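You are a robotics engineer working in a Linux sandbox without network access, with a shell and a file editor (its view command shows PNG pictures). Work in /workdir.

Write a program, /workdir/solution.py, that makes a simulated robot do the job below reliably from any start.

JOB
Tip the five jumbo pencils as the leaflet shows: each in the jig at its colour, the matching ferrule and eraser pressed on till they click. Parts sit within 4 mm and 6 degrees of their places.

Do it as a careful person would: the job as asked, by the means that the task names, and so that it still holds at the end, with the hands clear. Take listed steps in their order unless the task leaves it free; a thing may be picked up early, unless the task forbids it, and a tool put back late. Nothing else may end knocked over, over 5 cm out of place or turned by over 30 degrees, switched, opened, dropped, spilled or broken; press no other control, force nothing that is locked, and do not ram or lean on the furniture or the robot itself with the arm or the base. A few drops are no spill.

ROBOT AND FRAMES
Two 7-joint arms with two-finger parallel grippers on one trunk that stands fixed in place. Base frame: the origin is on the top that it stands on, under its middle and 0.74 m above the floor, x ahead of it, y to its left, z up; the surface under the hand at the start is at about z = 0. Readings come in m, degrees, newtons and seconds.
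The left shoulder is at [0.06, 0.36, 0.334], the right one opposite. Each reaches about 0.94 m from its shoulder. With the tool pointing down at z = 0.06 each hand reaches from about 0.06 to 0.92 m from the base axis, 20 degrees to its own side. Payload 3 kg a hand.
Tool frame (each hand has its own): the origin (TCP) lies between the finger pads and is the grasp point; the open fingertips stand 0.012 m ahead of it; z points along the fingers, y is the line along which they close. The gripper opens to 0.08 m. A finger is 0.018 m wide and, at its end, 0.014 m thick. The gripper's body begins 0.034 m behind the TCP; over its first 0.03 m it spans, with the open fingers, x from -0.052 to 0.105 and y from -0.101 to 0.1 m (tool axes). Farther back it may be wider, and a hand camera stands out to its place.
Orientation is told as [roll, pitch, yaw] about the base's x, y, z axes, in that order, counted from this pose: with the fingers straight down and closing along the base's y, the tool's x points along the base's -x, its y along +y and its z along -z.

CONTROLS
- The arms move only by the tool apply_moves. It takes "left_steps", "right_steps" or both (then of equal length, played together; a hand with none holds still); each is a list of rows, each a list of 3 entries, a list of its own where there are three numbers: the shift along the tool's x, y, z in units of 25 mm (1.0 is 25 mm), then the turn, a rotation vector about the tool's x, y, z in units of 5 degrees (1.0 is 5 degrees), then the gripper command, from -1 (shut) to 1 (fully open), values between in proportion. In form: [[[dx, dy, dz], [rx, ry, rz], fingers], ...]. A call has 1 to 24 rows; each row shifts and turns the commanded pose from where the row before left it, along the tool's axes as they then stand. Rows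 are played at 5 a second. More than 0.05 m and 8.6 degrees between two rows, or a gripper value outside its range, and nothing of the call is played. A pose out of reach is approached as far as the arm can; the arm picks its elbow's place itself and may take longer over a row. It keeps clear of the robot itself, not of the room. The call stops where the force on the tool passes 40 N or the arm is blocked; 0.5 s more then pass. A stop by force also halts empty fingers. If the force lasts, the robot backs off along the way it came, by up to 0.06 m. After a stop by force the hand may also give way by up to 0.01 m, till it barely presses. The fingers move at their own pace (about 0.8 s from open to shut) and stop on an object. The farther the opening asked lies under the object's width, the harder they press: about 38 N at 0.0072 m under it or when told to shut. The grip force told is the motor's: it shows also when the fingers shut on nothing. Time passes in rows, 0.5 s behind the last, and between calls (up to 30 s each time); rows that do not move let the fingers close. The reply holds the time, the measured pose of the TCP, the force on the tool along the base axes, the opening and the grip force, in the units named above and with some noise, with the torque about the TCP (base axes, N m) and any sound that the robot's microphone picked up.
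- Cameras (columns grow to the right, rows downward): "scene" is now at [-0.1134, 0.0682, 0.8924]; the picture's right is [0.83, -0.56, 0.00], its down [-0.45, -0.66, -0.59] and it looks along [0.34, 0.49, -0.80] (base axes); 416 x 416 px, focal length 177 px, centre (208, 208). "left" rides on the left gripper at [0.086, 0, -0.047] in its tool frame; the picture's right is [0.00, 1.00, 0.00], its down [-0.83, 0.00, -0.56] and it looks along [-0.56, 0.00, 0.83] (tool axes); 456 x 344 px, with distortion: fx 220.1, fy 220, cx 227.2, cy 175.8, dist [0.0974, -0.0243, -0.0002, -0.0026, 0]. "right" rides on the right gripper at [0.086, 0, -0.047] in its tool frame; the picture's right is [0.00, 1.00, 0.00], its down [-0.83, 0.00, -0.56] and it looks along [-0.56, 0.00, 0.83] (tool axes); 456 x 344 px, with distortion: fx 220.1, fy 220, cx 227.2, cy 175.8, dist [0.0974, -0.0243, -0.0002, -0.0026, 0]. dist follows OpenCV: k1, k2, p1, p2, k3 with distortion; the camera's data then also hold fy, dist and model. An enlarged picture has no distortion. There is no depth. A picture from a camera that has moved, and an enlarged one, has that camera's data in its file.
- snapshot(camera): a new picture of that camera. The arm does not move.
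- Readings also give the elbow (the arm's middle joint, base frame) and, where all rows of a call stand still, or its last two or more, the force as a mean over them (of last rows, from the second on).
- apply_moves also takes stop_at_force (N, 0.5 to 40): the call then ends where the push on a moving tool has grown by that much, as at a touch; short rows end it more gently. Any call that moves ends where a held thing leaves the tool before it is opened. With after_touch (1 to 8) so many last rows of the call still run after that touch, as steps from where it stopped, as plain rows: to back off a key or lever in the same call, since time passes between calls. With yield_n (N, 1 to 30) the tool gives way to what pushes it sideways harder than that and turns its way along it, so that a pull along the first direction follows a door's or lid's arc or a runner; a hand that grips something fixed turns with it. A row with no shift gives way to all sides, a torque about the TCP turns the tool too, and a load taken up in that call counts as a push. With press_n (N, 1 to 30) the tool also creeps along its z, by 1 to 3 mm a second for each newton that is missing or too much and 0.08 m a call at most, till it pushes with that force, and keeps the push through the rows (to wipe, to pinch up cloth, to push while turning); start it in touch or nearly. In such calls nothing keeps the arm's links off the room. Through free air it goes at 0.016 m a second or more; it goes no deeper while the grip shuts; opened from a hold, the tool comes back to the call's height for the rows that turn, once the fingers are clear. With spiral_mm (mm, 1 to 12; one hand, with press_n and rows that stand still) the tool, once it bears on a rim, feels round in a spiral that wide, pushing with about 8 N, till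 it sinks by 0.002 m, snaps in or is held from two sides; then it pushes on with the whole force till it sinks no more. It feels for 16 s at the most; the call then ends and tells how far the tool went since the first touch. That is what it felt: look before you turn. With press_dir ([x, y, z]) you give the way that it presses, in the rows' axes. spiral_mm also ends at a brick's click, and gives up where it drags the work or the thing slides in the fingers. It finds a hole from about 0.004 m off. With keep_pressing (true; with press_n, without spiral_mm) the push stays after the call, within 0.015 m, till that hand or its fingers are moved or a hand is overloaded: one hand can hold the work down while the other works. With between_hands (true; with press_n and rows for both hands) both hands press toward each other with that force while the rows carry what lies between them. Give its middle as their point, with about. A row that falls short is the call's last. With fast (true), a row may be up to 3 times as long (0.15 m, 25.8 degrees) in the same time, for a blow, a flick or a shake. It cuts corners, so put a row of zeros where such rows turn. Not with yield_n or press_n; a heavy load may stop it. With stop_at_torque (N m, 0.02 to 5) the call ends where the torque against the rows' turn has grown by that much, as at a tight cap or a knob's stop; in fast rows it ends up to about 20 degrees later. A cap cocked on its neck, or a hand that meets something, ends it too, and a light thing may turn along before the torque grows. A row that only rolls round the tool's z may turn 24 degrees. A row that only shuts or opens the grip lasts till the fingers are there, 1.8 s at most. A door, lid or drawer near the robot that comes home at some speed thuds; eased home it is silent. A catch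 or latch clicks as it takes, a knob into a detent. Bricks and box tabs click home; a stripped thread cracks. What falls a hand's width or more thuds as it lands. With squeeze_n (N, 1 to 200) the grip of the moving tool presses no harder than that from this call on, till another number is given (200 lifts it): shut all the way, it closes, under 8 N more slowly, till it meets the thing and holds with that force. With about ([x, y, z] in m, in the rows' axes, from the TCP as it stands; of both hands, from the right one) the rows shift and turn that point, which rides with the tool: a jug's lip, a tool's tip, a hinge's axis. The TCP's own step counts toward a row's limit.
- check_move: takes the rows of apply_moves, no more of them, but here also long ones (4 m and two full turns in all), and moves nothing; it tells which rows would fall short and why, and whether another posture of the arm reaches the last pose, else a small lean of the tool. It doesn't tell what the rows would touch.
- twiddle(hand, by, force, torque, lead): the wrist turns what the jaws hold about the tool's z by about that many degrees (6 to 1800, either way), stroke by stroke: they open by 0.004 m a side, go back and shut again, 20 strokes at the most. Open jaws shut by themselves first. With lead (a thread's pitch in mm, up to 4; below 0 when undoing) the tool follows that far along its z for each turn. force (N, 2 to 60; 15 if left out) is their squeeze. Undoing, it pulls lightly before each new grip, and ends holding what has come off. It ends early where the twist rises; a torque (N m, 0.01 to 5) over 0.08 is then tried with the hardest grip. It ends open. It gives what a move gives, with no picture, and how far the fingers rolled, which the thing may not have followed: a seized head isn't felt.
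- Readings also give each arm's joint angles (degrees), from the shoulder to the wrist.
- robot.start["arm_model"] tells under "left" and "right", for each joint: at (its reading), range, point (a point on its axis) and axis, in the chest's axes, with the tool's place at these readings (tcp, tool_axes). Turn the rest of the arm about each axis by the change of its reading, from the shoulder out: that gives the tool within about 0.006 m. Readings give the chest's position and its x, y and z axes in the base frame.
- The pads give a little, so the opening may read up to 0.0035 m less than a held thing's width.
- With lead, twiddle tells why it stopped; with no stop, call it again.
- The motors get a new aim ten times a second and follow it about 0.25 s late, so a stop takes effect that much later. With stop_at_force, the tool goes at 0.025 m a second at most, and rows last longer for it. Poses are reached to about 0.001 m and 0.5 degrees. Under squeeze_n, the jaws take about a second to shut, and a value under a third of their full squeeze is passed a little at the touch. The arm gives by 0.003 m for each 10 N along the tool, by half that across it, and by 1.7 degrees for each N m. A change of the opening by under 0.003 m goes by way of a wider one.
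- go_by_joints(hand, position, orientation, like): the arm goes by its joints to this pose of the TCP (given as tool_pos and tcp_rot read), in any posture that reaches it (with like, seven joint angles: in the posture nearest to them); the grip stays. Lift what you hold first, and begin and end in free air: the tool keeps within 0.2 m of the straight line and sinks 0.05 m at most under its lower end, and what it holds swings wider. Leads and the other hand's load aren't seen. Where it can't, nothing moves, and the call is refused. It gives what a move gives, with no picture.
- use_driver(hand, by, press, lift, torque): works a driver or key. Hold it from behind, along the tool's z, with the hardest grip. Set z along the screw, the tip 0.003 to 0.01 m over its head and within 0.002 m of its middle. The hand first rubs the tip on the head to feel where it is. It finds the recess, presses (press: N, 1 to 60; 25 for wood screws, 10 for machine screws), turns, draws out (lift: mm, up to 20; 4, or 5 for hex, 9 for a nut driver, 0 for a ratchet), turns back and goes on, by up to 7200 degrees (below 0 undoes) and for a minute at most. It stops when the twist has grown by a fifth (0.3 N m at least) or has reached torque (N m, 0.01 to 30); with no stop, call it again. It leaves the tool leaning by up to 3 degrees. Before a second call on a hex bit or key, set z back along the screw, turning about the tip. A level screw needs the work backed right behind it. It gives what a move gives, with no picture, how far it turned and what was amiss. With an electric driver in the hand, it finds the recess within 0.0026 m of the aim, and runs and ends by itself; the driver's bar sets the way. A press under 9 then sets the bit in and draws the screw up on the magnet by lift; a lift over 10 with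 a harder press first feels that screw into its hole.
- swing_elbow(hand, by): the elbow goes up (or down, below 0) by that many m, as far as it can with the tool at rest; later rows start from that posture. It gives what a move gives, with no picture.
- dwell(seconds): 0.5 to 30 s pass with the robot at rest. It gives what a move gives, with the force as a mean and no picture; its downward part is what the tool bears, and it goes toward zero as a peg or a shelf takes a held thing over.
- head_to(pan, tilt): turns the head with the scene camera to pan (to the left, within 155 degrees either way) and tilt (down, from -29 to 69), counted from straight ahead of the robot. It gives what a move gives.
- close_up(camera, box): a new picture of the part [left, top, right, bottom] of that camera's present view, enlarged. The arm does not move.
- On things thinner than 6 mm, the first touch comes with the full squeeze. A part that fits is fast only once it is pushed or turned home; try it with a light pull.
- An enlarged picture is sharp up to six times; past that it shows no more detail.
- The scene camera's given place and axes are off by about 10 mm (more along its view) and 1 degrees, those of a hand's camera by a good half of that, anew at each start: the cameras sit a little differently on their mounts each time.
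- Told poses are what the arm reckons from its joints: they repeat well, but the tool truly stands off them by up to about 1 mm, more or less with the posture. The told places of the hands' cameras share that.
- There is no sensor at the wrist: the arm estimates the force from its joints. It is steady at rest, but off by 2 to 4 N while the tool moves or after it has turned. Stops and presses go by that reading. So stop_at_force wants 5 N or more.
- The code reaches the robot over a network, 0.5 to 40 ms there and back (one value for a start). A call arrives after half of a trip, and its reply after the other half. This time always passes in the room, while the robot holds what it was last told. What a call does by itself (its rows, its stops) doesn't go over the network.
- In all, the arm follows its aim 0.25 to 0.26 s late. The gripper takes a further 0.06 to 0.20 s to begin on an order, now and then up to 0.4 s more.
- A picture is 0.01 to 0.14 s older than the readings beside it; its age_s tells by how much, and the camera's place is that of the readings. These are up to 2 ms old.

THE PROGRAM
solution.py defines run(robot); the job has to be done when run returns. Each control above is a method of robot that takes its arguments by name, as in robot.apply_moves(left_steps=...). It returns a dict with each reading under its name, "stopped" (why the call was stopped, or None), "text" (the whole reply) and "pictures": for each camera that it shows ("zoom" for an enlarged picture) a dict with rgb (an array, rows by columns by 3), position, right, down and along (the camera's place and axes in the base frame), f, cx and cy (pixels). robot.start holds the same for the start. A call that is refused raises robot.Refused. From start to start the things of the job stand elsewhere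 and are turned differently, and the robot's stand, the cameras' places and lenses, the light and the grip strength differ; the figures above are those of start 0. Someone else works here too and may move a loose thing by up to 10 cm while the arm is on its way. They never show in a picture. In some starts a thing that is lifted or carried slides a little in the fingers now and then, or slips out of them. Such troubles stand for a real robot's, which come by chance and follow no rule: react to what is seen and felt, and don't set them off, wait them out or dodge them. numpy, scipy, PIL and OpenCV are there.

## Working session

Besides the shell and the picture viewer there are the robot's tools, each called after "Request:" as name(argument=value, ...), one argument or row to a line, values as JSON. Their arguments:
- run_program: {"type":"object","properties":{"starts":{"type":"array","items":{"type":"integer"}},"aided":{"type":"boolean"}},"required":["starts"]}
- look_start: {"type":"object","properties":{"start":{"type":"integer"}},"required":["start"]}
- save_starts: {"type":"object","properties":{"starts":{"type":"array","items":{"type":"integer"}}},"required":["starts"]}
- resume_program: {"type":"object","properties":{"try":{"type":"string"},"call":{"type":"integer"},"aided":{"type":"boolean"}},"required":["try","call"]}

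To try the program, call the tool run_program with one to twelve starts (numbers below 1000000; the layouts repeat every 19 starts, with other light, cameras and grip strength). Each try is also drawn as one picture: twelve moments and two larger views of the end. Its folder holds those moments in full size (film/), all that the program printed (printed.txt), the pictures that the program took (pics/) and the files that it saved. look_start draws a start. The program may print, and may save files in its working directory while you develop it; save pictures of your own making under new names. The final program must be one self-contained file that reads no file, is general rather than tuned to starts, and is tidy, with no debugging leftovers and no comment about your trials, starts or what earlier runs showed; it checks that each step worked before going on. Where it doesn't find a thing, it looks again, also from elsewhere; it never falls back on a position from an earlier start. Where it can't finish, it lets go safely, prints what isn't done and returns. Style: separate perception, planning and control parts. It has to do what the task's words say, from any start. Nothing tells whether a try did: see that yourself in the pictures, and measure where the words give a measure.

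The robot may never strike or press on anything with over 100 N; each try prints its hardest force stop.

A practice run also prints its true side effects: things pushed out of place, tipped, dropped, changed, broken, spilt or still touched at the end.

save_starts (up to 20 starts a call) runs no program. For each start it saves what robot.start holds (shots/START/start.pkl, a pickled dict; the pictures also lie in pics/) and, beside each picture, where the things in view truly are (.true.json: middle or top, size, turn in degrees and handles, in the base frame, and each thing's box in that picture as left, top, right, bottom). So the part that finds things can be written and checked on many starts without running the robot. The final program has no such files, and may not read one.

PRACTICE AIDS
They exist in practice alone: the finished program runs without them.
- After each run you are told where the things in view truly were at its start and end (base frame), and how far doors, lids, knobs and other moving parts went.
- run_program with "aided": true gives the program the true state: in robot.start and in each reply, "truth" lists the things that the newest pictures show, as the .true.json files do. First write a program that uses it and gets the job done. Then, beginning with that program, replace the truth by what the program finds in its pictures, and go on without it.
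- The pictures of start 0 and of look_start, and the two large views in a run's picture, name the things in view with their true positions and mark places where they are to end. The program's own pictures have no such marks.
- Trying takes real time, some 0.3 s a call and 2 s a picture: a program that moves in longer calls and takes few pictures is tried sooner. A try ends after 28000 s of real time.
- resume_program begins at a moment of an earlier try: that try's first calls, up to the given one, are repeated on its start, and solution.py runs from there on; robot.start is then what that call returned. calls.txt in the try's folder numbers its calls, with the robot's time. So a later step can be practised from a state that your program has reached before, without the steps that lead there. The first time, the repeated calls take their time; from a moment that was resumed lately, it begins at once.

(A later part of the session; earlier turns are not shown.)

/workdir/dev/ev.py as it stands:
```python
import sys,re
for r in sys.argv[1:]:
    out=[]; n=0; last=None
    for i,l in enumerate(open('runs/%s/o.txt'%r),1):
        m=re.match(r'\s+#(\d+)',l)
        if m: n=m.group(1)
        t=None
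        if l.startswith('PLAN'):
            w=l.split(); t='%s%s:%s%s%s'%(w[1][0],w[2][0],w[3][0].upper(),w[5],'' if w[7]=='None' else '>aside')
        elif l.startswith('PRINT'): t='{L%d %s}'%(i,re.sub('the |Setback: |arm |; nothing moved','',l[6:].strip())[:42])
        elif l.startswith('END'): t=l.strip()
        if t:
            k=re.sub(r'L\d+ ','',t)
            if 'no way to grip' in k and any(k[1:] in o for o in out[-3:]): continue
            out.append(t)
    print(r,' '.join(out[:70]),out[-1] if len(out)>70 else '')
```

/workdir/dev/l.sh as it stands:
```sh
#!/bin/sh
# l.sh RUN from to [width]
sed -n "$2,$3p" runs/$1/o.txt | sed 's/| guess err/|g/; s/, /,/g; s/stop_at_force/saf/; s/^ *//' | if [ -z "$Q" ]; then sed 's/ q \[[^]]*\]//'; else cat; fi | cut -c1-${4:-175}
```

Request:
run_program(
  starts=[63,66,67,68,69,71,73,74],
  aided=true,
)

```text
start 63: the program ran to its end; ended at 1022 s after 877 calls; force stops 0; side effects: none; picture: runs/028_start63/film.png
truly, at the start (base frame, m): jumbo pencil middle [0.405, 0.278, 0.077], turned -116.0 degrees; jumbo pencil middle [0.443, 0.26, 0.077], turned -66.0 degrees; jumbo pencil middle [0.367, 0.296, 0.077], turned -16.0 degrees; leaflet middle [0.591, -0.054, 0.133], turned -81.0 degrees; jumbo pencil block middle [0.367, 0.296, 0.016], turned -116.0 degrees
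truly, at the end (base frame, m): jumbo pencil middle [0.305, 0.166, 0.075], turned 170.0 degrees; jumbo pencil middle [0.305, 0.07, 0.075], turned -100.0 degrees; jumbo pencil middle [0.305, -0.027, 0.075], turned 21.0 degrees; bell housing middle [0.4, -0.67, 0.034], turned -90.0 degrees
Trying again: the blue pencil did not go home
Trying again: the purple ferrule did not go home
All five pencils stand in the jig with their ferrules and erasers clicked on.

start 66: the program ran to its end; ended at 1074 s after 889 calls; force stops 0; side effects: none; picture: runs/028_start66/film.png
truly, at the start (base frame, m): jumbo pencil middle [0.347, 0.177, 0.077], turned -119.0 degrees; jumbo pencil middle [0.236, 0.238, 0.077], turned -94.0 degrees; jumbo pencil middle [0.273, 0.218, 0.077], turned -44.0 degrees; jumbo pencil middle [0.31, 0.197, 0.077], turned -19.0 degrees; leaflet middle [0.596, -0.144, 0.133], turned -88.0 degrees; leaflet middle [0.609, -0.62, 0.133], turned -90.0 degrees; jumbo pencil block middle [0.31, 0.197, 0.016], turned -119.0 degrees; tip board middle [0.305, -0.255, 0.006], turned -90.0 degrees; cutter board middle [0.27, -0.45, 0.012], turned -90.0 degrees
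truly, at the end (base frame, m): new cutter middle [0.27, -0.48, 0.033], turned -90.0 degrees; new cutter middle [0.27, -0.42, 0.033], turned -90.0 degrees
Trying again: the red pencil did not go home
Trying again: the blue pencil did not go home
Trying again: the red ferrule did not go home
Trying again: the green ferrule did not go home
Trying again: the purple ferrule did not go home
All five pencils stand in the jig with their ferrules and erasers clicked on.

start 67: the program ran to its end; ended at 1376 s after 1237 calls; force stops 0; side effects: none; picture: runs/028_start67/film.png
truly, at the start (base frame, m): jumbo pencil middle [0.244, 0.193, 0.077], turned 31.0 degrees; ferrule middle [0.334, -0.051, 0.009], turned 124.0 degrees; eraser plug middle [0.384, -0.178, 0.011], turned 160.0 degrees; leaflet middle [0.529, 0.014, 0.133], turned -92.0 degrees; tip board middle [0.262, -0.273, 0.006], turned -89.0 degrees; rusty cutter middle [0.34, -0.42, 0.021], turned -90.0 degrees; cutter board middle [0.22, -0.45, 0.012], turned -90.0 degrees
truly, at the end (base frame, m): new cutter middle [0.22, -0.48, 0.033], turned -90.0 degrees; rusty cutter middle [0.34, -0.48, 0.021], turned -90.0 degrees
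Setback: the yellow ferrule is not where it was
Setback: the yellow eraser is not where it was
Trying again: the blue ferrule did not go home
All five pencils stand in the jig with their ferrules and erasers clicked on.

start 68: the program ran to its end; ended at 1595 s after 1332 calls; force stops 0; side effects: none; picture: runs/028_start68/film.png
truly, at the start (base frame, m): jumbo pencil middle [0.33, 0.224, 0.077], turned -88.0 degrees; jumbo pencil middle [0.204, 0.22, 0.077], turned -63.0 degrees; jumbo pencil middle [0.372, 0.226, 0.077], turned -38.0 degrees; jumbo pencil middle [0.246, 0.221, 0.077], turned -13.0 degrees; jumbo pencil middle [0.288, 0.223, 0.077], turned 12.0 degrees; ferrule middle [0.492, -0.282, 0.009], turned 152.0 degrees; eraser plug middle [0.425, -0.131, 0.011], turned 130.0 degrees; eraser plug middle [0.427, 0.104, 0.011], turned -120.0 degrees; ferrule middle [0.461, -0.174, 0.009], turned 62.0 degrees; leaflet middle [0.603, -0.019, 0.133], turned -92.0 degrees; jumbo pencil block middle [0.288, 0.223, 0.016], turned -88.0 degrees; tip board middle [0.305, -0.205, 0.006], turned -90.0 degrees; rusty cutter middle [0.39, -0.43, 0.021], turned -90.0 degrees; leaflet middle [0.609, -0.57, 0.133], turned -90.0 degrees; cutter board middle [0.27, -0.4, 0.012], turned -90.0 degrees
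truly, at the end (base frame, m): eraser plug middle [0.305, 0.02, 0.156], turned -11.0 degrees; new cutter middle [0.27, -0.43, 0.033], turned -90.0 degrees
Trying again: the red pencil did not go home
Setback: the red pencil is not where it was
Trying again: the green pencil did not go home
Trying again: the right arm stopped: stopped in row 10 (right hand): the force on the tool changed by as much as was asked; the commanded pose now lies on the row's line, as far along as the tool got
Trying again: the right arm stopped: stopped in row 10 (right hand): the force on the tool changed by as much as was asked; the commanded pose now lies on the row's line, as far along as the tool got
Trying again: the right arm stopped: stopped in row 9 (right hand): the force on the tool changed by as much as was asked; the commanded pose now lies on the row's line, as far along as the tool got
Trying again: the purple pencil did not go home
Trying again: the red ferrule did not go home
Setback: the right arm stopped: stopped (right hand): the held thing left the tool; the commanded pose is now the measured one
Trying again: the green ferrule did not go home
Trying again: the purple ferrule did not go home
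Trying again: the yellow ferrule did not go home
All five pencils stand in the jig with their ferrules and erasers clicked on.

start 69: the program ran to its end; ended at 1057 s after 886 calls; force stops 0; side effects: none; picture: runs/028_start69/film.png
truly, at the start (base frame, m): jumbo pencil middle [0.397, 0.305, 0.077], turned -109.0 degrees; jumbo pencil middle [0.278, 0.346, 0.077], turned -84.0 degrees; jumbo pencil middle [0.436, 0.291, 0.077], turned -59.0 degrees; jumbo pencil middle [0.317, 0.332, 0.077], turned -34.0 degrees; jumbo pencil middle [0.357, 0.318, 0.077], turned -9.0 degrees; eraser plug middle [0.423, 0.202, 0.011], turned 154.0 degrees; ferrule middle [0.448, -0.125, 0.009], turned -57.0 degrees; ferrule middle [0.404, -0.002, 0.009], turned 156.0 degrees; eraser plug middle [0.4, -0.045, 0.011], turned -99.0 degrees; leaflet middle [0.606, 0.015, 0.133], turned -95.0 degrees; jumbo pencil block middle [0.357, 0.318, 0.016], turned -109.0 degrees; tip board middle [0.305, -0.155, 0.006], turned -90.0 degrees
truly, at the end (base frame, m): jumbo pencil middle [0.305, 0.167, 0.075], turned -102.0 degrees; jumbo pencil middle [0.306, 0.07, 0.075], turned -99.0 degrees; jumbo pencil middle [0.305, 0.022, 0.075], turned -69.0 degrees; jumbo pencil middle [0.305, -0.025, 0.075], turned -38.0 degrees; bell housing middle [0.4, -0.67, 0.034], turned -90.0 degrees
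Trying again: the green ferrule did not go home
Trying again: the blue ferrule did not go home
Trying again: the purple ferrule did not go home
All five pencils stand in the jig with their ferrules and erasers clicked on.

start 71: the program ran to its end; ended at 1125 s after 916 calls; force stops 0; side effects: none; picture: runs/028_start71/film.png
truly, at the start (base frame, m): jumbo pencil middle [0.293, 0.227, 0.077], turned -84.0 degrees; jumbo pencil middle [0.168, 0.214, 0.077], turned -59.0 degrees; jumbo pencil middle [0.335, 0.231, 0.077], turned -34.0 degrees; jumbo pencil middle [0.21, 0.218, 0.077], turned -9.0 degrees; jumbo pencil middle [0.251, 0.222, 0.077], turned 16.0 degrees; leaflet middle [0.532, 0.103, 0.133], turned -89.0 degrees; leaflet middle [0.609, -0.62, 0.133], turned -90.0 degrees; rusty cutter middle [0.39, -0.42, 0.021], turned -90.0 degrees; rusty cutter middle [0.39, -0.48, 0.021], turned -90.0 degrees; tip board middle [0.319, -0.27, 0.006], turned -87.0 degrees; new cutter middle [0.27, -0.42, 0.033], turned -90.0 degrees; new cutter middle [0.27, -0.48, 0.033], turned -90.0 degrees; cutter board middle [0.27, -0.45, 0.012], turned -90.0 degrees
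truly, at the end (base frame, m): jumbo pencil middle [0.306, 0.066, 0.075], turned -56.0 degrees; jumbo pencil middle [0.305, 0.018, 0.075], turned -28.0 degrees; jumbo pencil middle [0.305, -0.031, 0.075], turned -78.0 degrees; jumbo pencil middle [0.305, -0.078, 0.075], turned 78.0 degrees; jumbo pencil middle [0.305, -0.126, 0.075], turned 77.0 degrees; new cutter middle [0.27, -0.48, 0.033], turned -90.0 degrees; new cutter middle [0.27, -0.42, 0.033], turned -90.0 degrees
Trying again: the green ferrule did not go home
All five pencils stand in the jig with their ferrules and erasers clicked on.

start 73: the program ran to its end; ended at 1138 s after 1051 calls; force stops 0; side effects: none; picture: runs/028_start73/film.png
truly, at the start (base frame, m): jumbo pencil middle [0.243, 0.228, 0.077], turned -78.0 degrees; jumbo pencil middle [0.284, 0.236, 0.077], turned -28.0 degrees; jumbo pencil middle [0.161, 0.21, 0.077], turned -3.0 degrees; jumbo pencil middle [0.202, 0.219, 0.077], turned 22.0 degrees; leaflet middle [0.596, -0.036, 0.133], turned -86.0 degrees; tip board middle [0.305, -0.255, 0.006], turned -90.0 degrees
truly, at the end (base frame, m): new cutter middle [0.27, -0.48, 0.033], turned -90.0 degrees; new cutter middle [0.27, -0.42, 0.033], turned -90.0 degrees
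Setback: the yellow ferrule is not where it was
Trying again: the blue ferrule did not go home
Trying again: the yellow ferrule did not go home
All five pencils stand in the jig with their ferrules and erasers clicked on.

start 74: the program ran to its end; ended at 540 s after 562 calls; force stops 0; side effects: none; picture: runs/028_start74/film.png
truly, at the start (base frame, m): jumbo pencil middle [0.383, 0.213, 0.077], turned -96.0 degrees; jumbo pencil middle [0.258, 0.226, 0.077], turned -71.0 degrees; jumbo pencil middle [0.425, 0.208, 0.077], turned -46.0 degrees; jumbo pencil middle [0.299, 0.221, 0.077], turned -21.0 degrees; jumbo pencil middle [0.341, 0.217, 0.077], turned 4.0 degrees; leaflet middle [0.587, 0.077, 0.133], turned -92.0 degrees; jumbo pencil block middle [0.341, 0.217, 0.016], turned -96.0 degrees; rusty cutter middle [0.39, -0.42, 0.021], turned -90.0 degrees; tip board middle [0.305, -0.255, 0.006], turned -90.0 degrees; rusty cutter middle [0.39, -0.48, 0.021], turned -90.0 degrees; leaflet middle [0.609, -0.62, 0.133], turned -90.0 degrees
truly, at the end (base frame, m): jumbo pencil middle [0.383, 0.213, 0.077], turned -96.0 degrees; jumbo pencil middle [0.258, 0.226, 0.077], turned -71.0 degrees; jumbo pencil middle [0.425, 0.208, 0.077], turned -46.0 degrees; jumbo pencil middle [0.299, 0.221, 0.077], turned -21.0 degrees; jumbo pencil middle [0.341, 0.217, 0.077], turned 4.0 degrees; eraser plug middle [0.179, -0.374, 0.011], turned -150.0 degrees; ferrule middle [0.161, -0.286, 0.009], turned -33.0 degrees; tip board middle [0.305, -0.255, 0.006], turned -90.0 degrees
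Setback: the right arm does not reach down
Setback: the right arm fell short
Setback: the right arm does not reach down
Setback: the right arm does not reach down
Setback: the right arm does not reach down
Setback: the right arm fell short
Setback: the right arm does not reach down
Setback: the right arm fell short
CRASH ^^^^^^^^^^^^^^^^^^^^^^^^^
  File "solution.py", line 2131, in _la
    if _LAST['looks'] > 8 or max(self.setbacks.values(), default=0) > 3: raise RuntimeError('dev abort')
                                                                         ^^^^^^^^^^^^^^^^^^^^^^^^^^^^^^^
RuntimeError: dev abort
```

```bash
cd /workdir; python dev/ev.py 028_start{63,66,67,68,69,71,73,74}; cat dev/sp.py; python dev/sp.py runs/028*
```

```text
028_start63 gf:R0.6>aside rp:R1.5 yp:R2.5 gp:L0.5 bp:R1.5 {L278 Trying again: blue pencil did not go home} pp:R1.1 rf:R3.7 yf:R4.2 gf:L2.6 bf:L3.5 pf:L3.1 {L529 Trying again: purple ferrule did not go ho} re:R2.4 ye:R5.0 ge:L6.3 be:R2.6 pe:R4.4 {L795 All five pencils stand in jig with their f} END real 2351 cpu 135 sim 1021.9 
028_start66 rp:R0.9 {L136 Trying again: red pencil did not go home} yp:R1.4 gp:R0.4 bp:R1.3 {L257 Trying again: blue pencil did not go home} pp:R1.1 rf:L1.8 {L352 Trying again: red ferrule did not go home} yf:L3.1 gf:L5.0 {L449 Trying again: green ferrule did not go hom} bf:R6.6 pf:L2.1 {L553 Trying again: purple ferrule did not go ho} re:L2.7 ye:L2.9 ge:L4.0 be:L2.2 pe:L1.8 {L816 All five pencils stand in jig with their f} END real 2466 cpu 122 sim 1073.9 
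028_start67 rf:L1.3>aside yf:R0.9>aside {L153 yellow ferrule is not where it was} re:R0.8>aside ye:R3.2>aside {L234 yellow eraser is not where it was} ye:L3.6>aside ge:L0.7>aside rp:R0.8 yp:R2.9 gp:R0.9 bp:R2.2 pp:R2.0 rf:L2.2 gf:L6.5 bf:L4.4 {L650 Trying again: blue ferrule did not go home} pf:L5.3 yf:L5.5 re:R1.8 ge:L1.6 be:L3.1 pe:L2.2 ye:L2.0 {L999 All five pencils stand in jig with their f} END real 3003 cpu 306 sim 1376.4 
028_start68 bf:L6.1>aside rp:R0.8 {L174 Trying again: red pencil did not go home} {L191 red pencil is not where it was} yp:R2.5 gp:R0.5 {L295 Trying again: green pencil did not go home} bp:R1.0 {L337 Trying again: right stopped: stopped in ro} {L349 Trying again: right stopped: stopped in ro} {L361 Trying again: right stopped: stopped in ro} pp:R0.9 {L412 Trying again: purple pencil did not go hom} rp:L3.6>aside rp:L3.3 rf:L3.5 {L536 Trying again: red ferrule did not go home} yf:R3.8 {L583 right stopped: stopped (right hand): held } gf:L4.6 {L657 Trying again: green ferrule did not go hom} bf:L1.8 pf:L2.1 {L756 Trying again: purple ferrule did not go ho} yf:L6.5>aside yf:L4.2 {L851 Trying again: yellow ferrule did not go ho} re:R4.6 ye:L2.4 ge:R1.6 be:L1.6 pe:R2.9 {L1128 All five pencils stand in jig with their f} END real 3324 cpu 251 sim 1595.2 
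028_start69 rp:L2.0 yp:R4.1 gp:L0.4 bp:R2.2 pp:L1.2 rf:L5.3 yf:R2.2 gf:L2.1 {L427 Trying again: green ferrule did not go hom} bf:L2.4 {L486 Trying again: blue ferrule did not go home} pf:L2.9 {L546 Trying again: purple ferrule did not go ho} re:R1.6 ye:R4.3 ge:R4.4 be:R1.8 pe:L1.5 {L807 All five pencils stand in jig with their f} END real 2413 cpu 129 sim 1056.8 
028_start71 ye:R0.6>aside pe:L1.2>aside rp:R0.8 yp:L5.1 gp:R0.5 bp:R2.5 pp:R1.2 rf:L2.4 yf:L2.3 gf:L4.0 {L479 Trying again: green ferrule did not go hom} bf:L2.1 pf:L4.7 re:L2.0 ye:R1.5 ge:L2.7 be:L3.2 pe:L1.3 {L839 All five pencils stand in jig with their f} END real 2474 cpu 155 sim 1124.6 
028_start73 bf:L6.0>aside rp:R0.9 yp:L5.2 gp:R0.6 bp:L5.2 pp:R1.8 rf:L4.9 yf:L2.5 {L393 yellow ferrule is not where it was} gf:L1.9 bf:L1.5 {L507 Trying again: blue ferrule did not go home} pf:L3.9 yf:R2.5 {L616 Trying again: yellow ferrule did not go ho} re:L2.5 ye:R4.8 ge:L3.1 be:L1.8 pe:R2.6 {L888 All five pencils stand in jig with their f} END real 2536 cpu 179 sim 1138.0 
028_start74 bf:R10.3>aside {L124 right does not reach down} ye:R18.2>aside {L139 right fell short} bf:R13.4>aside {L186 right does not reach down} bf:R16.7>aside {L193 right does not reach down} bf:R19.7>aside {L200 right does not reach down} bf:R20.5>aside {L216 right fell short} bf:R22.8>aside {L264 right does not reach down} ye:R22.6>aside {L279 right fell short} {L298 CRASH ^^^^^^^^^^^^^^^^^^^^^^^^^} END real 1447 cpu 344 sim 540.3 
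import sys,re
for r in sys.argv[1:]:
    last=''
    for l in open(r+'/o.txt'):
        if l.startswith('> pick'): part=' '.join(l.split()[3:5])
        if l.startswith('> mount'): last=''
        if l.startswith('MISS '): last=l[l.index('['):].strip().replace(', 0.0]',']')
        if 'spiral_mm' in l:
            w=re.search(r'first touch: (\[[^]]*\])',l); st=re.search(r'hand\): ([^;]*)',l)
            print(r[-2:],l.split()[0],part,last,w and [round(x*1000,1) for x in eval(w.group(1))],'SNAP'*('heard: snap' in l),st and st.group(1)[:50])
63 #374 blue pencil [-2.8, -1.6] pitch 12 [-0.8, -0.2, -2.2]  None
63 #414 purple pencil [2.9, -0.2] pitch 12 [-4.8, 0.1, -31.2]  it sank and bears again, or is held from two sides
63 #538 blue ferrule [-0.8, 2.7] pitch 11 [-1.5, 0.4, -5.7]  it sank and bears again, or is held from two sides
63 #571 purple ferrule [-3.2, 0.6] pitch 12 [-0.8, 1.3, -0.1]  None
63 #620 red eraser [-2.1, -0.0] pitch 12 [0.4, 1.4, -7.8] SNAP it sank and bears again, or is held from two sides
63 #684 green eraser [-0.7, -2.1] pitch 45 [1.6, 0.1, -8.0] SNAP it sank and bears again, or is held from two sides
63 #750 purple eraser [-1.2, 1.8] pitch 38 [-2.0, 3.6, -8.1] SNAP it sank and bears again, or is held from two sides
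66 #259 red pencil [-3.1, -1.2] pitch 11 [0.6, -0.3, -2.6]  None
66 #353 blue pencil [2.3, 1.1] pitch 0 [0.1, -0.8, -2.9]  None
66 #429 red ferrule [-1.1, -1.6] pitch 12 [-1.5, 1.2, -0.7]  None
66 #504 green ferrule [2.0, -0.6] pitch 0 [-0.9, -0.5, -0.1]  None
66 #586 purple ferrule [2.6, -2.3] pitch 0 [-0.7, 1.3, -0.8]  None
66 #694 green eraser [3.2, 0.2] pitch 0 [1.8, 2.7, -7.9] SNAP it sank and bears again, or is held from two sides
66 #759 purple eraser [-0.0, 1.9] pitch 11 [1.0, -1.4, -1.3] SNAP it sank and bears again, or is held from two sides
67 #767 purple pencil [-1.4, 2.4] pitch 12 [0.6, -3.0, -30.0]  it sank and bears again, or is held from two sides
67 #865 blue ferrule [-2.1, -2.3] pitch 25 [-0.6, 0.9, -0.2]  None
67 #1011 green eraser [-2.6, 1.3] pitch 12 [0.4, -0.7, -0.7] SNAP it sank and bears again, or is held from two sides
67 #1041 blue eraser [1.8, 2.3] pitch 12 [1.5, -2.1, -7.9] SNAP it sank and bears again, or is held from two sides
67 #1074 purple eraser [-3.2, 0.0] pitch 12 [-2.9, 0.2, -7.9] SNAP it sank and bears again, or is held from two sides
67 #1108 yellow eraser [2.1, 1.3] pitch 25 [1.4, 2.0, -7.9] SNAP it sank and bears again, or is held from two sides
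68 #292 red pencil [-2.4, -2.0] pitch 12 [-0.9, -0.8, -2.7]  None
68 #303 red pencil  [-0.2, 0.3, -2.2]  None
68 #480 green pencil [-2.3, 1.6] pitch 12 [-0.4, -1.1, -2.2]  None
68 #574 purple pencil [0.3, -3.4] pitch 13 [0.8, -0.4, -2.3]  None
68 #675 red ferrule [3.2, -0.8] pitch 25 [-1.0, -0.7, -0.3]  None
68 #862 green ferrule [3.0, -0.3] pitch 13 [-0.8, -0.8, -0.3]  None
68 #939 purple ferrule [-2.9, -1.9] pitch 12 [-1.0, -0.3, -0.2]  None
68 #1015 yellow ferrule [-2.0, 0.3] pitch 42 [-1.1, -0.6, -0.3]  None
68 #1101 yellow eraser [-1.7, 0.7] pitch 0 [0.0, -0.2, -0.7] SNAP it sank and bears again, or is held from two sides
68 #1136 green eraser [3.0, 1.1] pitch 1 [2.5, -1.9, -7.8] SNAP it sank and bears again, or is held from two sides
68 #1171 blue eraser [2.2, 1.0] pitch 12 [1.5, 1.0, -7.8] SNAP it sank and bears again, or is held from two sides
69 #262 red pencil [0.6, -2.6] pitch 12 [0.5, -0.7, -1.7]  None
69 #331 green pencil [0.3, -2.0] pitch 13 [0.8, 0.3, -27.4]  it sank and bears again, or is held from two sides
69 #364 blue pencil [0.9, 2.7] pitch 12 [-0.3, -1.7, -29.9]  it sank and bears again, or is held from two sides
69 #494 green ferrule [1.5, -2.1] pitch 12 [-0.4, 0.6, -0.2]  None
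69 #539 blue ferrule [1.0, -2.5] pitch 0 [-0.8, -0.8, 0.0]  None
69 #585 purple ferrule [-2.1, -0.9] pitch 13 [-1.4, 1.3, 0.0]  None
69 #634 red eraser [-1.5, 1.1] pitch 0 [-0.2, -0.3, -7.8] SNAP it sank and bears again, or is held from two sides
69 #724 blue eraser [0.9, -3.1] pitch 12 [0.0, -2.6, -8.0] SNAP it sank and bears again, or is held from two sides
69 #760 purple eraser [-1.9, 1.5] pitch 0 [0.1, -1.0, -0.7] SNAP it sank and bears again, or is held from two sides
71 #411 blue pencil [1.0, 2.1] pitch 12 [0.9, -1.6, -30.0]  it sank and bears again, or is held from two sides
71 #472 red ferrule [-0.8, 1.7] pitch 1 [0.3, -0.2, -0.7] SNAP it sank and bears again, or is held from two sides
71 #536 green ferrule [-0.5, 2.5] pitch 12 [-0.6, -0.3, 0.0]  None
71 #582 blue ferrule [-2.2, 2.3] pitch 12 [1.1, -0.9, -0.7] SNAP it sank and bears again, or is held from two sides
71 #613 purple ferrule [-2.5, 1.0] pitch 0 [-0.1, -1.1, -0.6] SNAP it sank and bears again, or is held from two sides
71 #645 red eraser [-0.0, -2.7] pitch 13 [2.0, 3.8, -8.1] SNAP it sank and bears again, or is held from two sides
71 #681 yellow eraser [2.1, 0.9] pitch 12 [-2.5, 3.2, -7.8] SNAP it sank and bears again, or is held from two sides
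71 #716 green eraser [-1.6, -3.1] pitch 12 [-2.0, 3.8, -9.2] SNAP it sank and bears again, or is held from two sides
71 #751 blue eraser [0.6, -3.1] pitch 25 [-3.9, 2.7, -8.1] SNAP it sank and bears again, or is held from two sides
71 #787 purple eraser [2.1, -2.4] pitch 12 [-1.4, 2.9, -7.9] SNAP it sank and bears again, or is held from two sides
73 #653 blue ferrule [-0.9, -3.3] pitch 13 [0.3, 2.7, -2.0]  None
73 #739 yellow ferrule [-1.8, 2.7] pitch 1 [-1.0, 0.3, -0.2]  None
73 #884 blue eraser [-2.3, -1.6] pitch 0 [0.2, -3.7, -7.9] SNAP it sank and bears again, or is held from two sides
73 #918 purple eraser [-1.6, 1.7] pitch 12 [-1.8, -0.5, -8.0] SNAP it sank and bears again, or is held from two sides
```

```bash
cd /workdir && dev/l.sh 028_start68 140 192 170; echo; dev/l.sh 028_start68 312 378 170
```

```text
#267 go r 234.1 [0.4859,-0.3915,0.4527] [1.7,1.1,33.6] F [-1.5,-0.8,1.7] 0.0263 {'dq': 0.3}  
#268 go r 236.6 [0.5256,-0.0831,0.4018] [4.9,-3.3,107.3] F [-0.9,-1.0,-0.1] 0.0263 {'dq': 4.1}  
#269 go r 238.2 [0.3292,0.2225,0.3102] [0.3,-12.1,-179.8] F [-2.6,-1.5,0.9] 0.0263 {'dq': 2.0}  
#270 ap r 239.7 [0.33,0.2235,0.311] [0.0,-12.0,180.0] F [-2.6,-0.7,0.5] 0.0263   
fit v14 n1 red pencil  match 0.65 moved [-0.0,-0.1,-0.0] err [-0.6,0.6,-0.7] tilt 0.2/0 |g [-0.6,0.8,-0.8] tilt 0.1/0
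fit v14 n1 red pencil  match 0.65 moved [-0.0,-0.1,-0.0] err [-0.6,0.6,-0.7] tilt 0.2/0 |g [-0.6,0.8,-0.8] tilt 0.1/0
#273 ap r 242.2 [0.3307,0.2232,0.158] [-0.1,-12.0,180.0] F [-1.5,-0.7,2.0] 0.0263   
#274 ap r 243.4 [0.3219,0.2481,0.1732] [0.0,-12.0,180.0] F [-1.0,-2.8,2.5] 0.0263   
fit v15 n1 red pencil  match 0.92 moved [-0.3,-0.2,-0.2] err [-0.7,0.6,-0.5] tilt 0.2/0 |g [-0.6,0.6,-0.7] tilt 0.2/0
fit v15 n2 red pencil  match 0.79 moved [-0.2,-0.2,-0.3] err [-1.0,0.7,-0.4] tilt 0.5/0 |g [-0.6,0.6,-0.7] tilt 0.2/0
#276 ap r 244.8 [0.3218,0.1984,0.1724] [-0.1,-12.0,180.0] F [-3.5,0.4,1.6] 0.0263   
fit v16 n1 red pencil  match 0.85 moved [0.5,0.1,-0.4] err [-0.2,0.7,-0.1] tilt 0.2/0 |g [-1.0,0.7,-0.4] tilt 0.5/0
fit v16 n3 red pencil  match 0.81 moved [0.1,-0.0,-0.0] err [-0.8,0.6,-0.4] tilt 0.4/0 |g [-1.0,0.7,-0.4] tilt 0.5/0
#278 ap r 246.1 [0.33,0.2241,0.1586] [0.0,-12.0,-180.0] F [-3.8,-2.1,3.8] 0.0263   
#279 ap r 249.0 [0.3303,0.2244,0.128] [0.0,-12.0,180.0] F [0.4,-0.9,-1.3] 0.0263 {'saf': 9}  
edge off [0.3,0.5,-0.1] was [0.0,0.2,30.5]
#280 ap r 250.6 [0.3303,0.2244,0.128] [-0.1,-12.0,180.0] F [0.2,-0.6,-1.5] 0.0131   
#281 ap r 252.5 [0.3303,0.2238,0.158] [0.0,-12.0,180.0] F [1.5,2.1,-0.3] 0.0131 {'saf': 20}  
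#282 ap r 254.9 [0.3305,0.2243,0.311] [0.0,-12.0,180.0] F [0.9,1.4,0.5] 0.0131   
fit v17 n1 red pencil HELD match 0.89 moved [0.5,-0.1,0.1] err [-0.8,0.0,-0.2] tilt 0.1/0 |g [-1.2,0.2,-0.1] tilt 0.4/0
> mount right cpu 90
#284 go r 258.1 [0.3043,0.1143,0.3114] [0.0,-12.1,80.3] F [1.8,2.7,0.6] 0.0131 {'dq': 1.8}  
#285 ap r 258.8 [0.3042,0.1142,0.3111] [0.0,-12.1,79.8] F [2.7,0.6,0.6] 0.0131   
#287 ap r 261.0 [0.3043,0.1144,0.1865] [0.0,-12.0,80.3] F [2.3,1.0,-0.4] 0.0131   
fit v18 n1 red pencil HELD match 0.92 moved [-0.1,-0.2,0.1] err [-0.0,-0.5,-1.1] tilt 0.1/0 |g [0.1,-0.3,-1.0] tilt 0.1/0
#289 ap r 262.0 [0.3043,0.1144,0.1866] [0.0,-12.0,79.8] F [1.2,0.8,-2.2] 0.0131   
#290 ap r 264.6 [0.3041,0.1143,0.1619] [0.1,-12.0,79.8] F [0.1,1.0,0.6] 0.0131 {'saf': 9}  
edge off [0.1,-0.0,0.2] was [0.3,0.1,24.9]
MISS red pencil [-2.4,-2.0,0.0] pitch 12
#291 ap r 266.8 [0.3021,0.1129,0.1559] [0.0,-12.0,79.8] F [1.0,-0.3,1.0] 0.0131 {'saf': 7} stopped in row 8 (right hand): the force on the tool changed by as much as was 
#292 ap r 283.9 [0.301,0.1121,0.1533] [-0.3,-12.4,80.2] F [0.8,0.8,8.9] 0.0115 {'press_n': 8,'spiral_mm': 4}  ['the right tool went since the first touch: [-0.0009,-0.000
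!! MISHAP in mount the red pencil did not go home
#293 ap r 285.9 [0.3009,0.112,0.1799] [0.0,-12.2,79.9] F [-1.0,-1.6,0.6] 0.0115 {'saf': 20}  
#294 ap r 288.0 [0.3053,0.1133,0.3109] [0.0,-12.2,79.9] F [-1.8,1.4,0.2] 0.0115   
PRINT Trying again: the red pencil did not go home
> mount right cpu 90
#295 go r 290.1 [0.3054,0.1146,0.3108] [-0.1,-12.0,129.8] F [-1.3,-1.3,-1.1] 0.0115 {'dq': 6.3}  
#296 ap r 290.9 [0.3054,0.1146,0.3109] [-0.1,-11.9,129.8] F [-1.4,-1.3,-1.0] 0.0115   
#298 ap r 293.1 [0.304,0.1149,0.187] [0.0,-11.9,130.3] F [-1.1,-0.7,1.0] 0.0115   
fit v19 n1 red pencil HELD match 0.80 moved [-1.6,0.2,-0.5] err [-1.8,1.1,-2.8] tilt 1.1/0 |g [-0.6,1.0,-3.6] tilt 0.1/0
#300 ap r 294.1 [0.3057,0.1145,0.1852] [0.0,-11.2,129.8] F [-2.1,-0.2,0.2] 0.0115   
#301 ap r 296.6 [0.3064,0.1138,0.162] [-0.1,-11.2,129.8] F [0.6,0.5,-0.4] 0.0115 {'saf': 9}  
edge off [0.8,-0.1,1.1] was [0.1,0.6,24.3]
#302 ap r 299.1 [0.3054,0.1137,0.1531] [-0.1,-11.2,129.8] F [0.1,1.1,2.3] 0.0115 {'saf': 7} stopped in row 10 (right hand): the force on the tool changed by as much as wa
#303 ap r 316.3 [0.3056,0.1145,0.1507] [-0.1,-10.9,128.8] F [-0.2,-2.1,9.7] 0.0115 {'press_n': 8,'spiral_mm': 4}  ['the right tool went since the first touch: [-0.0002,0.
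#304 ap r 318.2 [0.3056,0.1144,0.1508] [0.0,-11.0,128.8] F [0.1,-0.9,-0.1] 0.0256   
#305 ap r 320.2 [0.3048,0.1136,0.1768] [0.0,-11.0,129.7] F [0.6,-0.1,0.1] 0.0256 {'saf': 20}  
fit v20 n1 red pencil  match 0.16 moved [1.4,-0.1,0.1] err [63.1,27.2,33.6] tilt 0.0/92 |g [61.8,27.3,34.0] tilt 0.0/92
!! MISHAP in mount the red pencil is not where it was
#307 ap r 322.2 [0.3047,0.1133,0.2071] [0.0,-11.0,129.8] F [0.2,0.9,-0.4] 0.0256 {'saf': 20}  
#308 ap r 324.2 [0.3059,0.1158,0.311] [0.0,-11.7,129.7] F [0.3,0.9,0.1] 0.0256   
PRINT Setback: the red pencil is not where it was
> look_again cpu 91

#495 go r 520.4 [0.2454,0.22,0.3097] [0.2,-0.1,150.0] F [0.4,-0.7,-0.1] 0.0256 {'dq': 0.7}  
#496 ap r 521.2 [0.2457,0.2203,0.3099] [0.2,-0.2,150.0] F [0.8,0.1,-0.2] 0.0256   
fit v43 n1 blue pencil  match 0.57 moved [-0.2,0.1,0.0] err [0.3,1.7,-0.7] tilt 0.7/0 |g [0.6,1.4,-0.7] tilt 0.5/0
fit v43 n1 blue pencil  match 0.57 moved [-0.2,0.1,0.0] err [0.3,1.7,-0.7] tilt 0.7/0 |g [0.6,1.4,-0.7] tilt 0.5/0
#499 ap r 523.7 [0.2454,0.2202,0.157] [0.0,0.3,150.0] F [1.0,0.8,0.6] 0.0256   
#500 ap r 524.6 [0.2454,0.2202,0.1571] [0.0,0.3,150.0] F [1.1,0.8,0.8] 0.0256   
fit v44 n1 blue pencil  match 0.82 moved [-0.0,-0.3,-0.1] err [0.3,1.8,-0.6] tilt 1.1/0 |g [0.3,1.7,-0.7] tilt 0.7/0
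fit v44 n2 blue pencil  match 0.71 moved [0.1,-0.2,-0.2] err [0.5,1.7,-0.6] tilt 1.0/0 |g [0.3,1.7,-0.7] tilt 0.7/0
#502 ap r 525.7 [0.2453,0.2203,0.1571] [-0.2,-0.2,150.1] F [-0.1,-0.9,-0.3] 0.0256   
#503 ap r 528.6 [0.2455,0.2202,0.1279] [-0.2,-0.2,150.1] F [0.1,0.3,2.0] 0.0256 {'saf': 9}  
edge off [0.2,-0.4,1.0] was [-0.0,-0.3,30.2]
#504 ap r 530.4 [0.2455,0.2202,0.1279] [-0.2,-0.2,150.1] F [0.2,0.5,2.0] 0.013   
#505 ap r 532.3 [0.2459,0.2207,0.1579] [-0.2,-0.2,150.1] F [-0.3,0.4,-1.7] 0.0113 {'saf': 20}  
#506 ap r 534.7 [0.2452,0.2203,0.3096] [0.1,0.0,150.0] F [0.1,2.8,-0.2] 0.0113   
fit v45 n1 blue pencil HELD match 0.81 moved [2.0,-0.2,0.5] err [0.9,0.5,9.7] tilt 2.2/0 |g [-0.7,0.7,10.2] tilt 0.7/0
> mount right cpu 155
#508 go r 536.9 [0.3046,-0.0293,0.3121] [0.0,-2.2,99.8] F [-0.3,0.6,-0.8] 0.0113 {'dq': 0.2}  
#509 ap r 537.7 [0.3046,-0.029,0.312] [0.0,-2.1,99.9] F [-0.3,0.3,-1.6] 0.0113   
#511 ap r 539.9 [0.3043,-0.0285,0.1863] [0.0,-2.1,99.9] F [0.1,-0.5,-1.0] 0.0113   
fit v46 n1 blue pencil HELD match 0.77 moved [0.7,-0.2,0.5] err [2.2,-0.1,9.9] tilt 0.5/2 |g [1.7,0.1,10.5] tilt 0.1/2
#513 ap r 540.9 [0.3044,-0.0287,0.1881] [-0.1,-2.6,100.4] F [-0.2,-0.6,-2.5] 0.0113   
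#514 ap r 543.5 [0.305,-0.0273,0.1671] [0.0,-2.6,100.4] F [1.4,1.2,2.0] 0.0113 {'saf': 9} stopped in row 10 (right hand): the force on the tool changed by as much as was 
!! MISHAP in mount the right arm stopped: stopped in row 10 (right hand): the force on the tool changed by as much as was asked; the commanded pose now lies on the row's 
#515 ap r 545.5 [0.3043,-0.0271,0.1971] [-0.1,-2.6,100.4] F [0.1,-0.5,-0.2] 0.0113 {'saf': 20}  
#516 ap r 547.4 [0.3051,-0.0297,0.3118] [-0.1,-2.2,99.9] F [-1.3,-0.9,-1.5] 0.0113   
PRINT Trying again: the right arm stopped: stopped in row 10 (right hand): the force on the tool changed by as much as was asked; the commanded pose now lies on the row's
> mount right cpu 155
#517 go r 549.8 [0.3052,-0.0293,0.311] [-0.1,-0.7,169.7] F [-0.7,-3.1,-0.8] 0.0113 {'dq': 0.9}  
#518 go r 552.2 [0.304,-0.029,0.3119] [0.0,-2.4,-120.1] F [-2.4,-0.5,-0.3] 0.0113 {'dq': 0.4}  
#519 ap r 552.9 [0.3041,-0.029,0.312] [0.0,-2.4,-120.2] F [-1.8,0.2,0.0] 0.0113   
#521 ap r 555.1 [0.3048,-0.0286,0.187] [-0.1,-2.6,-119.7] F [-0.8,-0.4,1.4] 0.0113   
fit v47 n1 blue pencil HELD match 0.69 moved [-0.1,0.1,-0.0] err [0.9,0.2,9.5] tilt 0.5/2 |g [1.0,0.3,9.5] tilt 0.2/2
#523 ap r 556.1 [0.3037,-0.0289,0.1882] [0.4,-2.3,-120.2] F [-0.9,-0.3,0.8] 0.0113   
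#524 ap r 558.8 [0.3045,-0.027,0.1669] [0.4,-2.3,-120.2] F [-0.6,-0.3,0.8] 0.0113 {'saf': 9} stopped in row 10 (right hand): the force on the tool changed by as much as w
!! MISHAP in mount the right arm stopped: stopped in row 10 (right hand): the force on the tool changed by as much as was asked; the commanded pose now lies on the row's 
#525 ap r 560.7 [0.3043,-0.0275,0.1964] [0.3,-2.4,-120.2] F [0.8,-0.8,-2.9] 0.0113 {'saf': 20}  
#526 ap r 562.7 [0.3036,-0.0289,0.3127] [0.0,-2.4,-120.2] F [1.4,0.0,0.0] 0.0113   
PRINT Trying again: the right arm stopped: stopped in row 10 (right hand): the force on the tool changed by as much as was asked; the commanded pose now lies on the row's
> mount right cpu 155
#527 go r 565.7 [0.3041,-0.0291,0.3122] [0.2,0.3,145.2] F [1.6,-2.6,-1.5] 0.0113 {'dq': 1.8}  
#528 go r 568.7 [0.304,-0.0287,0.3118] [0.1,-2.5,50.4] F [2.2,1.1,-3.0] 0.0113 {'dq': 2.2}  
#529 ap r 569.4 [0.304,-0.0287,0.3117] [0.1,-2.5,49.9] F [2.3,0.4,-2.7] 0.0113   
#531 ap r 571.6 [0.3051,-0.0287,0.1879] [0.1,-2.6,49.9] F [2.1,-0.6,0.5] 0.0113   
fit v48 n1 blue pencil HELD match 0.78 moved [-0.8,0.1,0.1] err [1.5,-0.5,9.3] tilt 0.9/3 |g [2.1,-0.5,9.4] tilt 0.1/3
#533 ap r 572.6 [0.3041,-0.0286,0.1876] [-0.2,-1.4,49.9] F [2.4,0.4,-0.5] 0.0113   
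#534 ap r 575.1 [0.3051,-0.026,0.1671] [-0.2,-1.5,49.9] F [-0.3,-1.2,1.5] 0.0113 {'saf': 9} stopped in row 9 (right hand): the force on the tool changed by as much as was
!! MISHAP in mount the right arm stopped: stopped in row 9 (right hand): the force on the tool changed by as much as was asked; the commanded pose now lies on the row's l
#535 ap r 577.0 [0.3047,-0.0265,0.1971] [-0.2,-1.5,49.9] F [0.1,1.2,-1.6] 0.0113 {'saf': 20}  
#536 ap r 579.0 [0.3038,-0.028,0.3117] [0.1,-1.9,49.9] F [-0.4,1.1,-2.4] 0.0113   
PRINT Trying again: the right arm stopped: stopped in row 9 (right hand): the force on the tool changed by as much as was asked; the commanded pose now lies on the row's 
> mount right cpu 155
#537 go r 582.0 [0.3051,-0.0286,0.3125] [0.0,-1.4,-39.8] F [-0.2,0.7,-1.8] 0.0113 {'dq': 2.7}  
#538 ap r 582.7 [0.3051,-0.0286,0.3124] [0.0,-1.4,-39.7] F [0.0,0.3,-1.5] 0.0113   
#540 ap r 584.9 [0.3049,-0.0287,0.1876] [0.1,-1.8,-40.1] F [1.0,-0.7,-0.9] 0.0113   
fit v49 n1 blue pencil HELD match 0.75 moved [0.4,-0.3,-0.0] err [0.8,-1.3,10.0] tilt 0.5/2 |g [0.5,-0.9,10.0] tilt 0.2/2
#542 ap r 585.9 [0.3037,-0.0289,0.1876] [0.1,-1.8,-40.1] F [-0.4,-0.4,-1.2] 0.0113   
#543 ap r 588.5 [0.3041,-0.0269,0.1624] [-0.3,-1.9,-40.0] F [0.5,1.4,-0.9] 0.0113 {'saf': 9}  
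edge off [0.6,1.1,-0.2] was [0.2,-0.9,25.0]
#544 ap r 592.8 [0.3038,-0.0269,0.1373] [-0.2,-2.1,-40.0] F [-0.7,1.4,2.2] 0.0113 {'saf': 7} stopped in row 19 (right hand): the force on the tool changed by as much as w
#545 ap r 594.6 [0.3038,-0.0269,0.1373] [-0.2,-2.1,-40.1] F [-1.5,1.7,1.6] 0.0263   
#546 ap r 596.5 [0.3035,-0.0277,0.1669] [-0.2,-2.1,-40.0] F [2.2,-1.1,-0.8] 0.0263 {'saf': 20}  
fit v50 n1 blue pencil  match 0.85 moved [0.1,0.1,-0.0] err [-0.2,-0.9,0.0] tilt 0.1/0 |g [-0.3,-1.0,-0.0] tilt 0.0/0
fit v50 n1 blue pencil  match 0.85 moved [0.1,0.1,-0.0] err [-0.2,-0.9,0.0] tilt 0.1/0 |g [-0.3,-1.0,-0.0] tilt 0.0/0
#548 ap r 599.0 [0.3049,-0.0288,0.3133] [0.1,-1.3,-40.1] F [1.1,-1.5,-1.1] 0.0263   
PLAN purple pencil right cost 0.9 place None  cpu 2.3
> pick right purple pencil cpu 158
#549 go r 602.6 [0.3104,0.0995,0.3266] [-2.5,2.7,-20.0] F [2.2,-0.7,0.5] 0.0263 {'dq': 4.1}  
```

```bash
cd /workdir && Q=1 dev/l.sh 028_start74 115 140 330 | grep -v '^fit'; echo; Q=1 dev/l.sh 028_start74 178 216 330 | grep -v '^fit\|PRINT\|MISHAP\|> pick\| go '
```

```text
BENCH rp [0.384,0.213,0.076]; yp [0.258,0.226,0.076]; gp [0.424,0.208,0.076]; bp [0.3,0.222,0.076]; pp [0.342,0.217,0.076]; rf [0.264,-0.352,0.009]; yf [0.451,-0.072,0.009]; gf [0.202,-0.172,0.009]; bf [0.161,-0.285,0.009]; pf [0.348,-0.233,0.015]; re [0.215,-0.001,0.01]; ye [0.18,-0.374,0.01]; ge [0.186,-0.136,0.01]; be [0.217,
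PLAN blue ferrule right cost 10.3 place [0.4,0.4101,0.0]  cpu 39.0
> pick right blue ferrule cpu 82
#260 ap r 204.2 [0.2995,-0.5609,0.4576] [0.2,0.0,-40.1] q [-40,-45,0,140,0,85,0] F [0.7,1.0,1.0] 0.0265   
#261 go r 206.0 [0.3659,-0.3601,0.3198] [-14.4,27.9,16.8] q [-8,-28,18,146,-11,85,-11] F [-0.6,-0.8,1.2] 0.0265 {'dq': 0.8}  
#262 go r 207.6 [0.2614,-0.1996,0.2128] [0.3,55.2,90.5] q [22,-10,37,152,-22,85,-23] F [-1.3,-1.9,0.4] 0.0265 {'dq': 0.3}  
#263 ap r 208.3 [0.2618,-0.1998,0.213] [0.2,55.1,90.2] q [22,-10,37,152,-22,85,-23] F [-1.4,-1.9,-0.1] 0.0265   
check right hand would fall short: row 11 (row 11: the arm would meet the robot's body; short by 0.012 m and 0.0 degrees; no clear posture reaches the last pose from here; it does with the tool turned by [0.0,17.0,-25.0] degrees about the base axes)
!! MISHAP in pick the right arm does not reach down
PRINT Setback: the right arm does not reach down
PLAN yellow eraser right cost 18.2 place [0.4,0.4101,0.0]  cpu 37.5
> pick right yellow eraser cpu 119
#265 go r 240.1 [0.2696,-0.3076,0.2163] [-0.5,52.7,44.5] q [-12,-17,40,155,-7,88,-19] F [-0.7,-0.2,-0.3] 0.0265 {'dq': 1.2}  
#266 go r 241.7 [0.2449,-0.3806,0.2176] [0.2,51.1,0.1] q [-40,-22,38,158,5,91,-13] F [0.5,-0.2,0.1] 0.0265 {'dq': 3.1}  
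#267 ap r 242.4 [0.2451,-0.3804,0.2176] [0.1,51.1,0.2] q [-40,-22,38,158,5,91,-13] F [0.6,0.3,0.1] 0.0265   
#270 ap r 245.1 [0.1809,-0.3739,0.0568] [-0.1,51.0,0.0] q [-44,10,36,169,-13,55,7] F [0.3,0.1,0.5] 0.0265   
#271 ap r 246.0 [0.1809,-0.3739,0.0569] [-0.1,51.0,-0.1] q [-44,10,36,169,-13,55,7] F [0.3,0.3,0.5] 0.0265   
#273 ap r 247.1 [0.1809,-0.3739,0.0569] [-0.1,51.0,-0.1] q [-44,10,36,169,-13,55,7] F [0.3,0.4,0.6] 0.0265   
#274 ap r 249.8 [0.1806,-0.3737,0.0482] [-0.1,51.0,-0.1] q [-46,14,36,168,-16,53,10] F [0.8,0.1,0.6] 0.0265 {'saf': 9}  
!! MISHAP in pick the right arm fell short
PRINT Setback: the right arm fell short
> look_again cpu 119

PLAN blue ferrule right cost 13.4 place [0.4,0.4301,0.0]  cpu 35.2
#400 ap r 339.6 [0.2932,-0.4799,0.3431] [0.2,33.9,0.2] q [-18,-30,-1,145,-11,98,-17] F [-0.8,-0.3,-1.5] 0.0255   
#403 ap r 343.3 [0.2121,-0.2407,0.2133] [0.0,55.1,80.0] q [15,-23,45,160,-8,86,-26] F [-1.9,-2.5,-0.2] 0.0255   
check right hand would fall short: row 9 (row 9: the arm would meet the robot's body; short by 0.012 m and 0.0 degrees; no clear posture reaches the last pose from here; it does with the tool turned by [-19.0,16.0,-17.0] degrees about the base axes)
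PLAN blue ferrule right cost 16.7 place [0.4,0.4301,0.0]  cpu 13.6
#406 ap r 358.8 [0.2617,-0.2001,0.2127] [0.2,55.0,90.1] q [22,-11,36,152,-22,85,-23] F [-1.8,-0.8,-1.6] 0.0255   
check right hand would fall short: row 11 (row 11: the arm would meet the robot's body; short by 0.012 m and 0.0 degrees; no clear posture reaches the last pose from here; it does with the tool turned by [0.0,17.0,-25.0] degrees about the base axes)
PLAN blue ferrule right cost 19.7 place [0.4,0.4301,0.0]  cpu 13.7
#409 ap r 374.4 [0.2128,-0.2403,0.2135] [0.2,55.0,80.4] q [15,-23,44,160,-9,86,-26] F [-2.0,-1.4,-1.3] 0.0255   
check right hand would fall short: row 9 (row 9: the arm would meet the robot's body; short by 0.013 m and 0.0 degrees; no clear posture reaches the last pose from here; it does with the tool turned by [-19.0,16.0,-17.0] degrees about the base axes)
PLAN blue ferrule right cost 20.5 place [0.4,0.4301,0.0]  cpu 12.8
#414 ap r 393.1 [0.2183,-0.2459,0.2117] [-0.2,46.0,20.1] q [-78,73,101,156,-34,103,59] F [-2.2,0.2,-1.1] 0.0255   
#417 ap r 396.6 [0.1645,-0.2841,0.0508] [0.0,46.1,19.9] q [-53,24,65,170,-27,52,27] F [-0.4,-0.9,-0.5] 0.0255   
#418 ap r 397.6 [0.1645,-0.2842,0.0509] [-0.1,46.0,19.9] q [-53,24,65,170,-27,52,27] F [-0.3,-1.0,-0.5] 0.0255   
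#420 ap r 398.6 [0.1648,-0.2833,0.0509] [-0.1,46.0,19.9] q [-53,24,65,170,-27,52,27] F [-0.8,-1.3,-0.2] 0.0255   
#421 ap r 401.6 [0.1648,-0.2833,0.0509] [-0.1,46.0,19.9] q [-53,24,65,170,-27,52,27] F [0.1,0.1,-0.2] 0.0255 {'saf': 9}  
```

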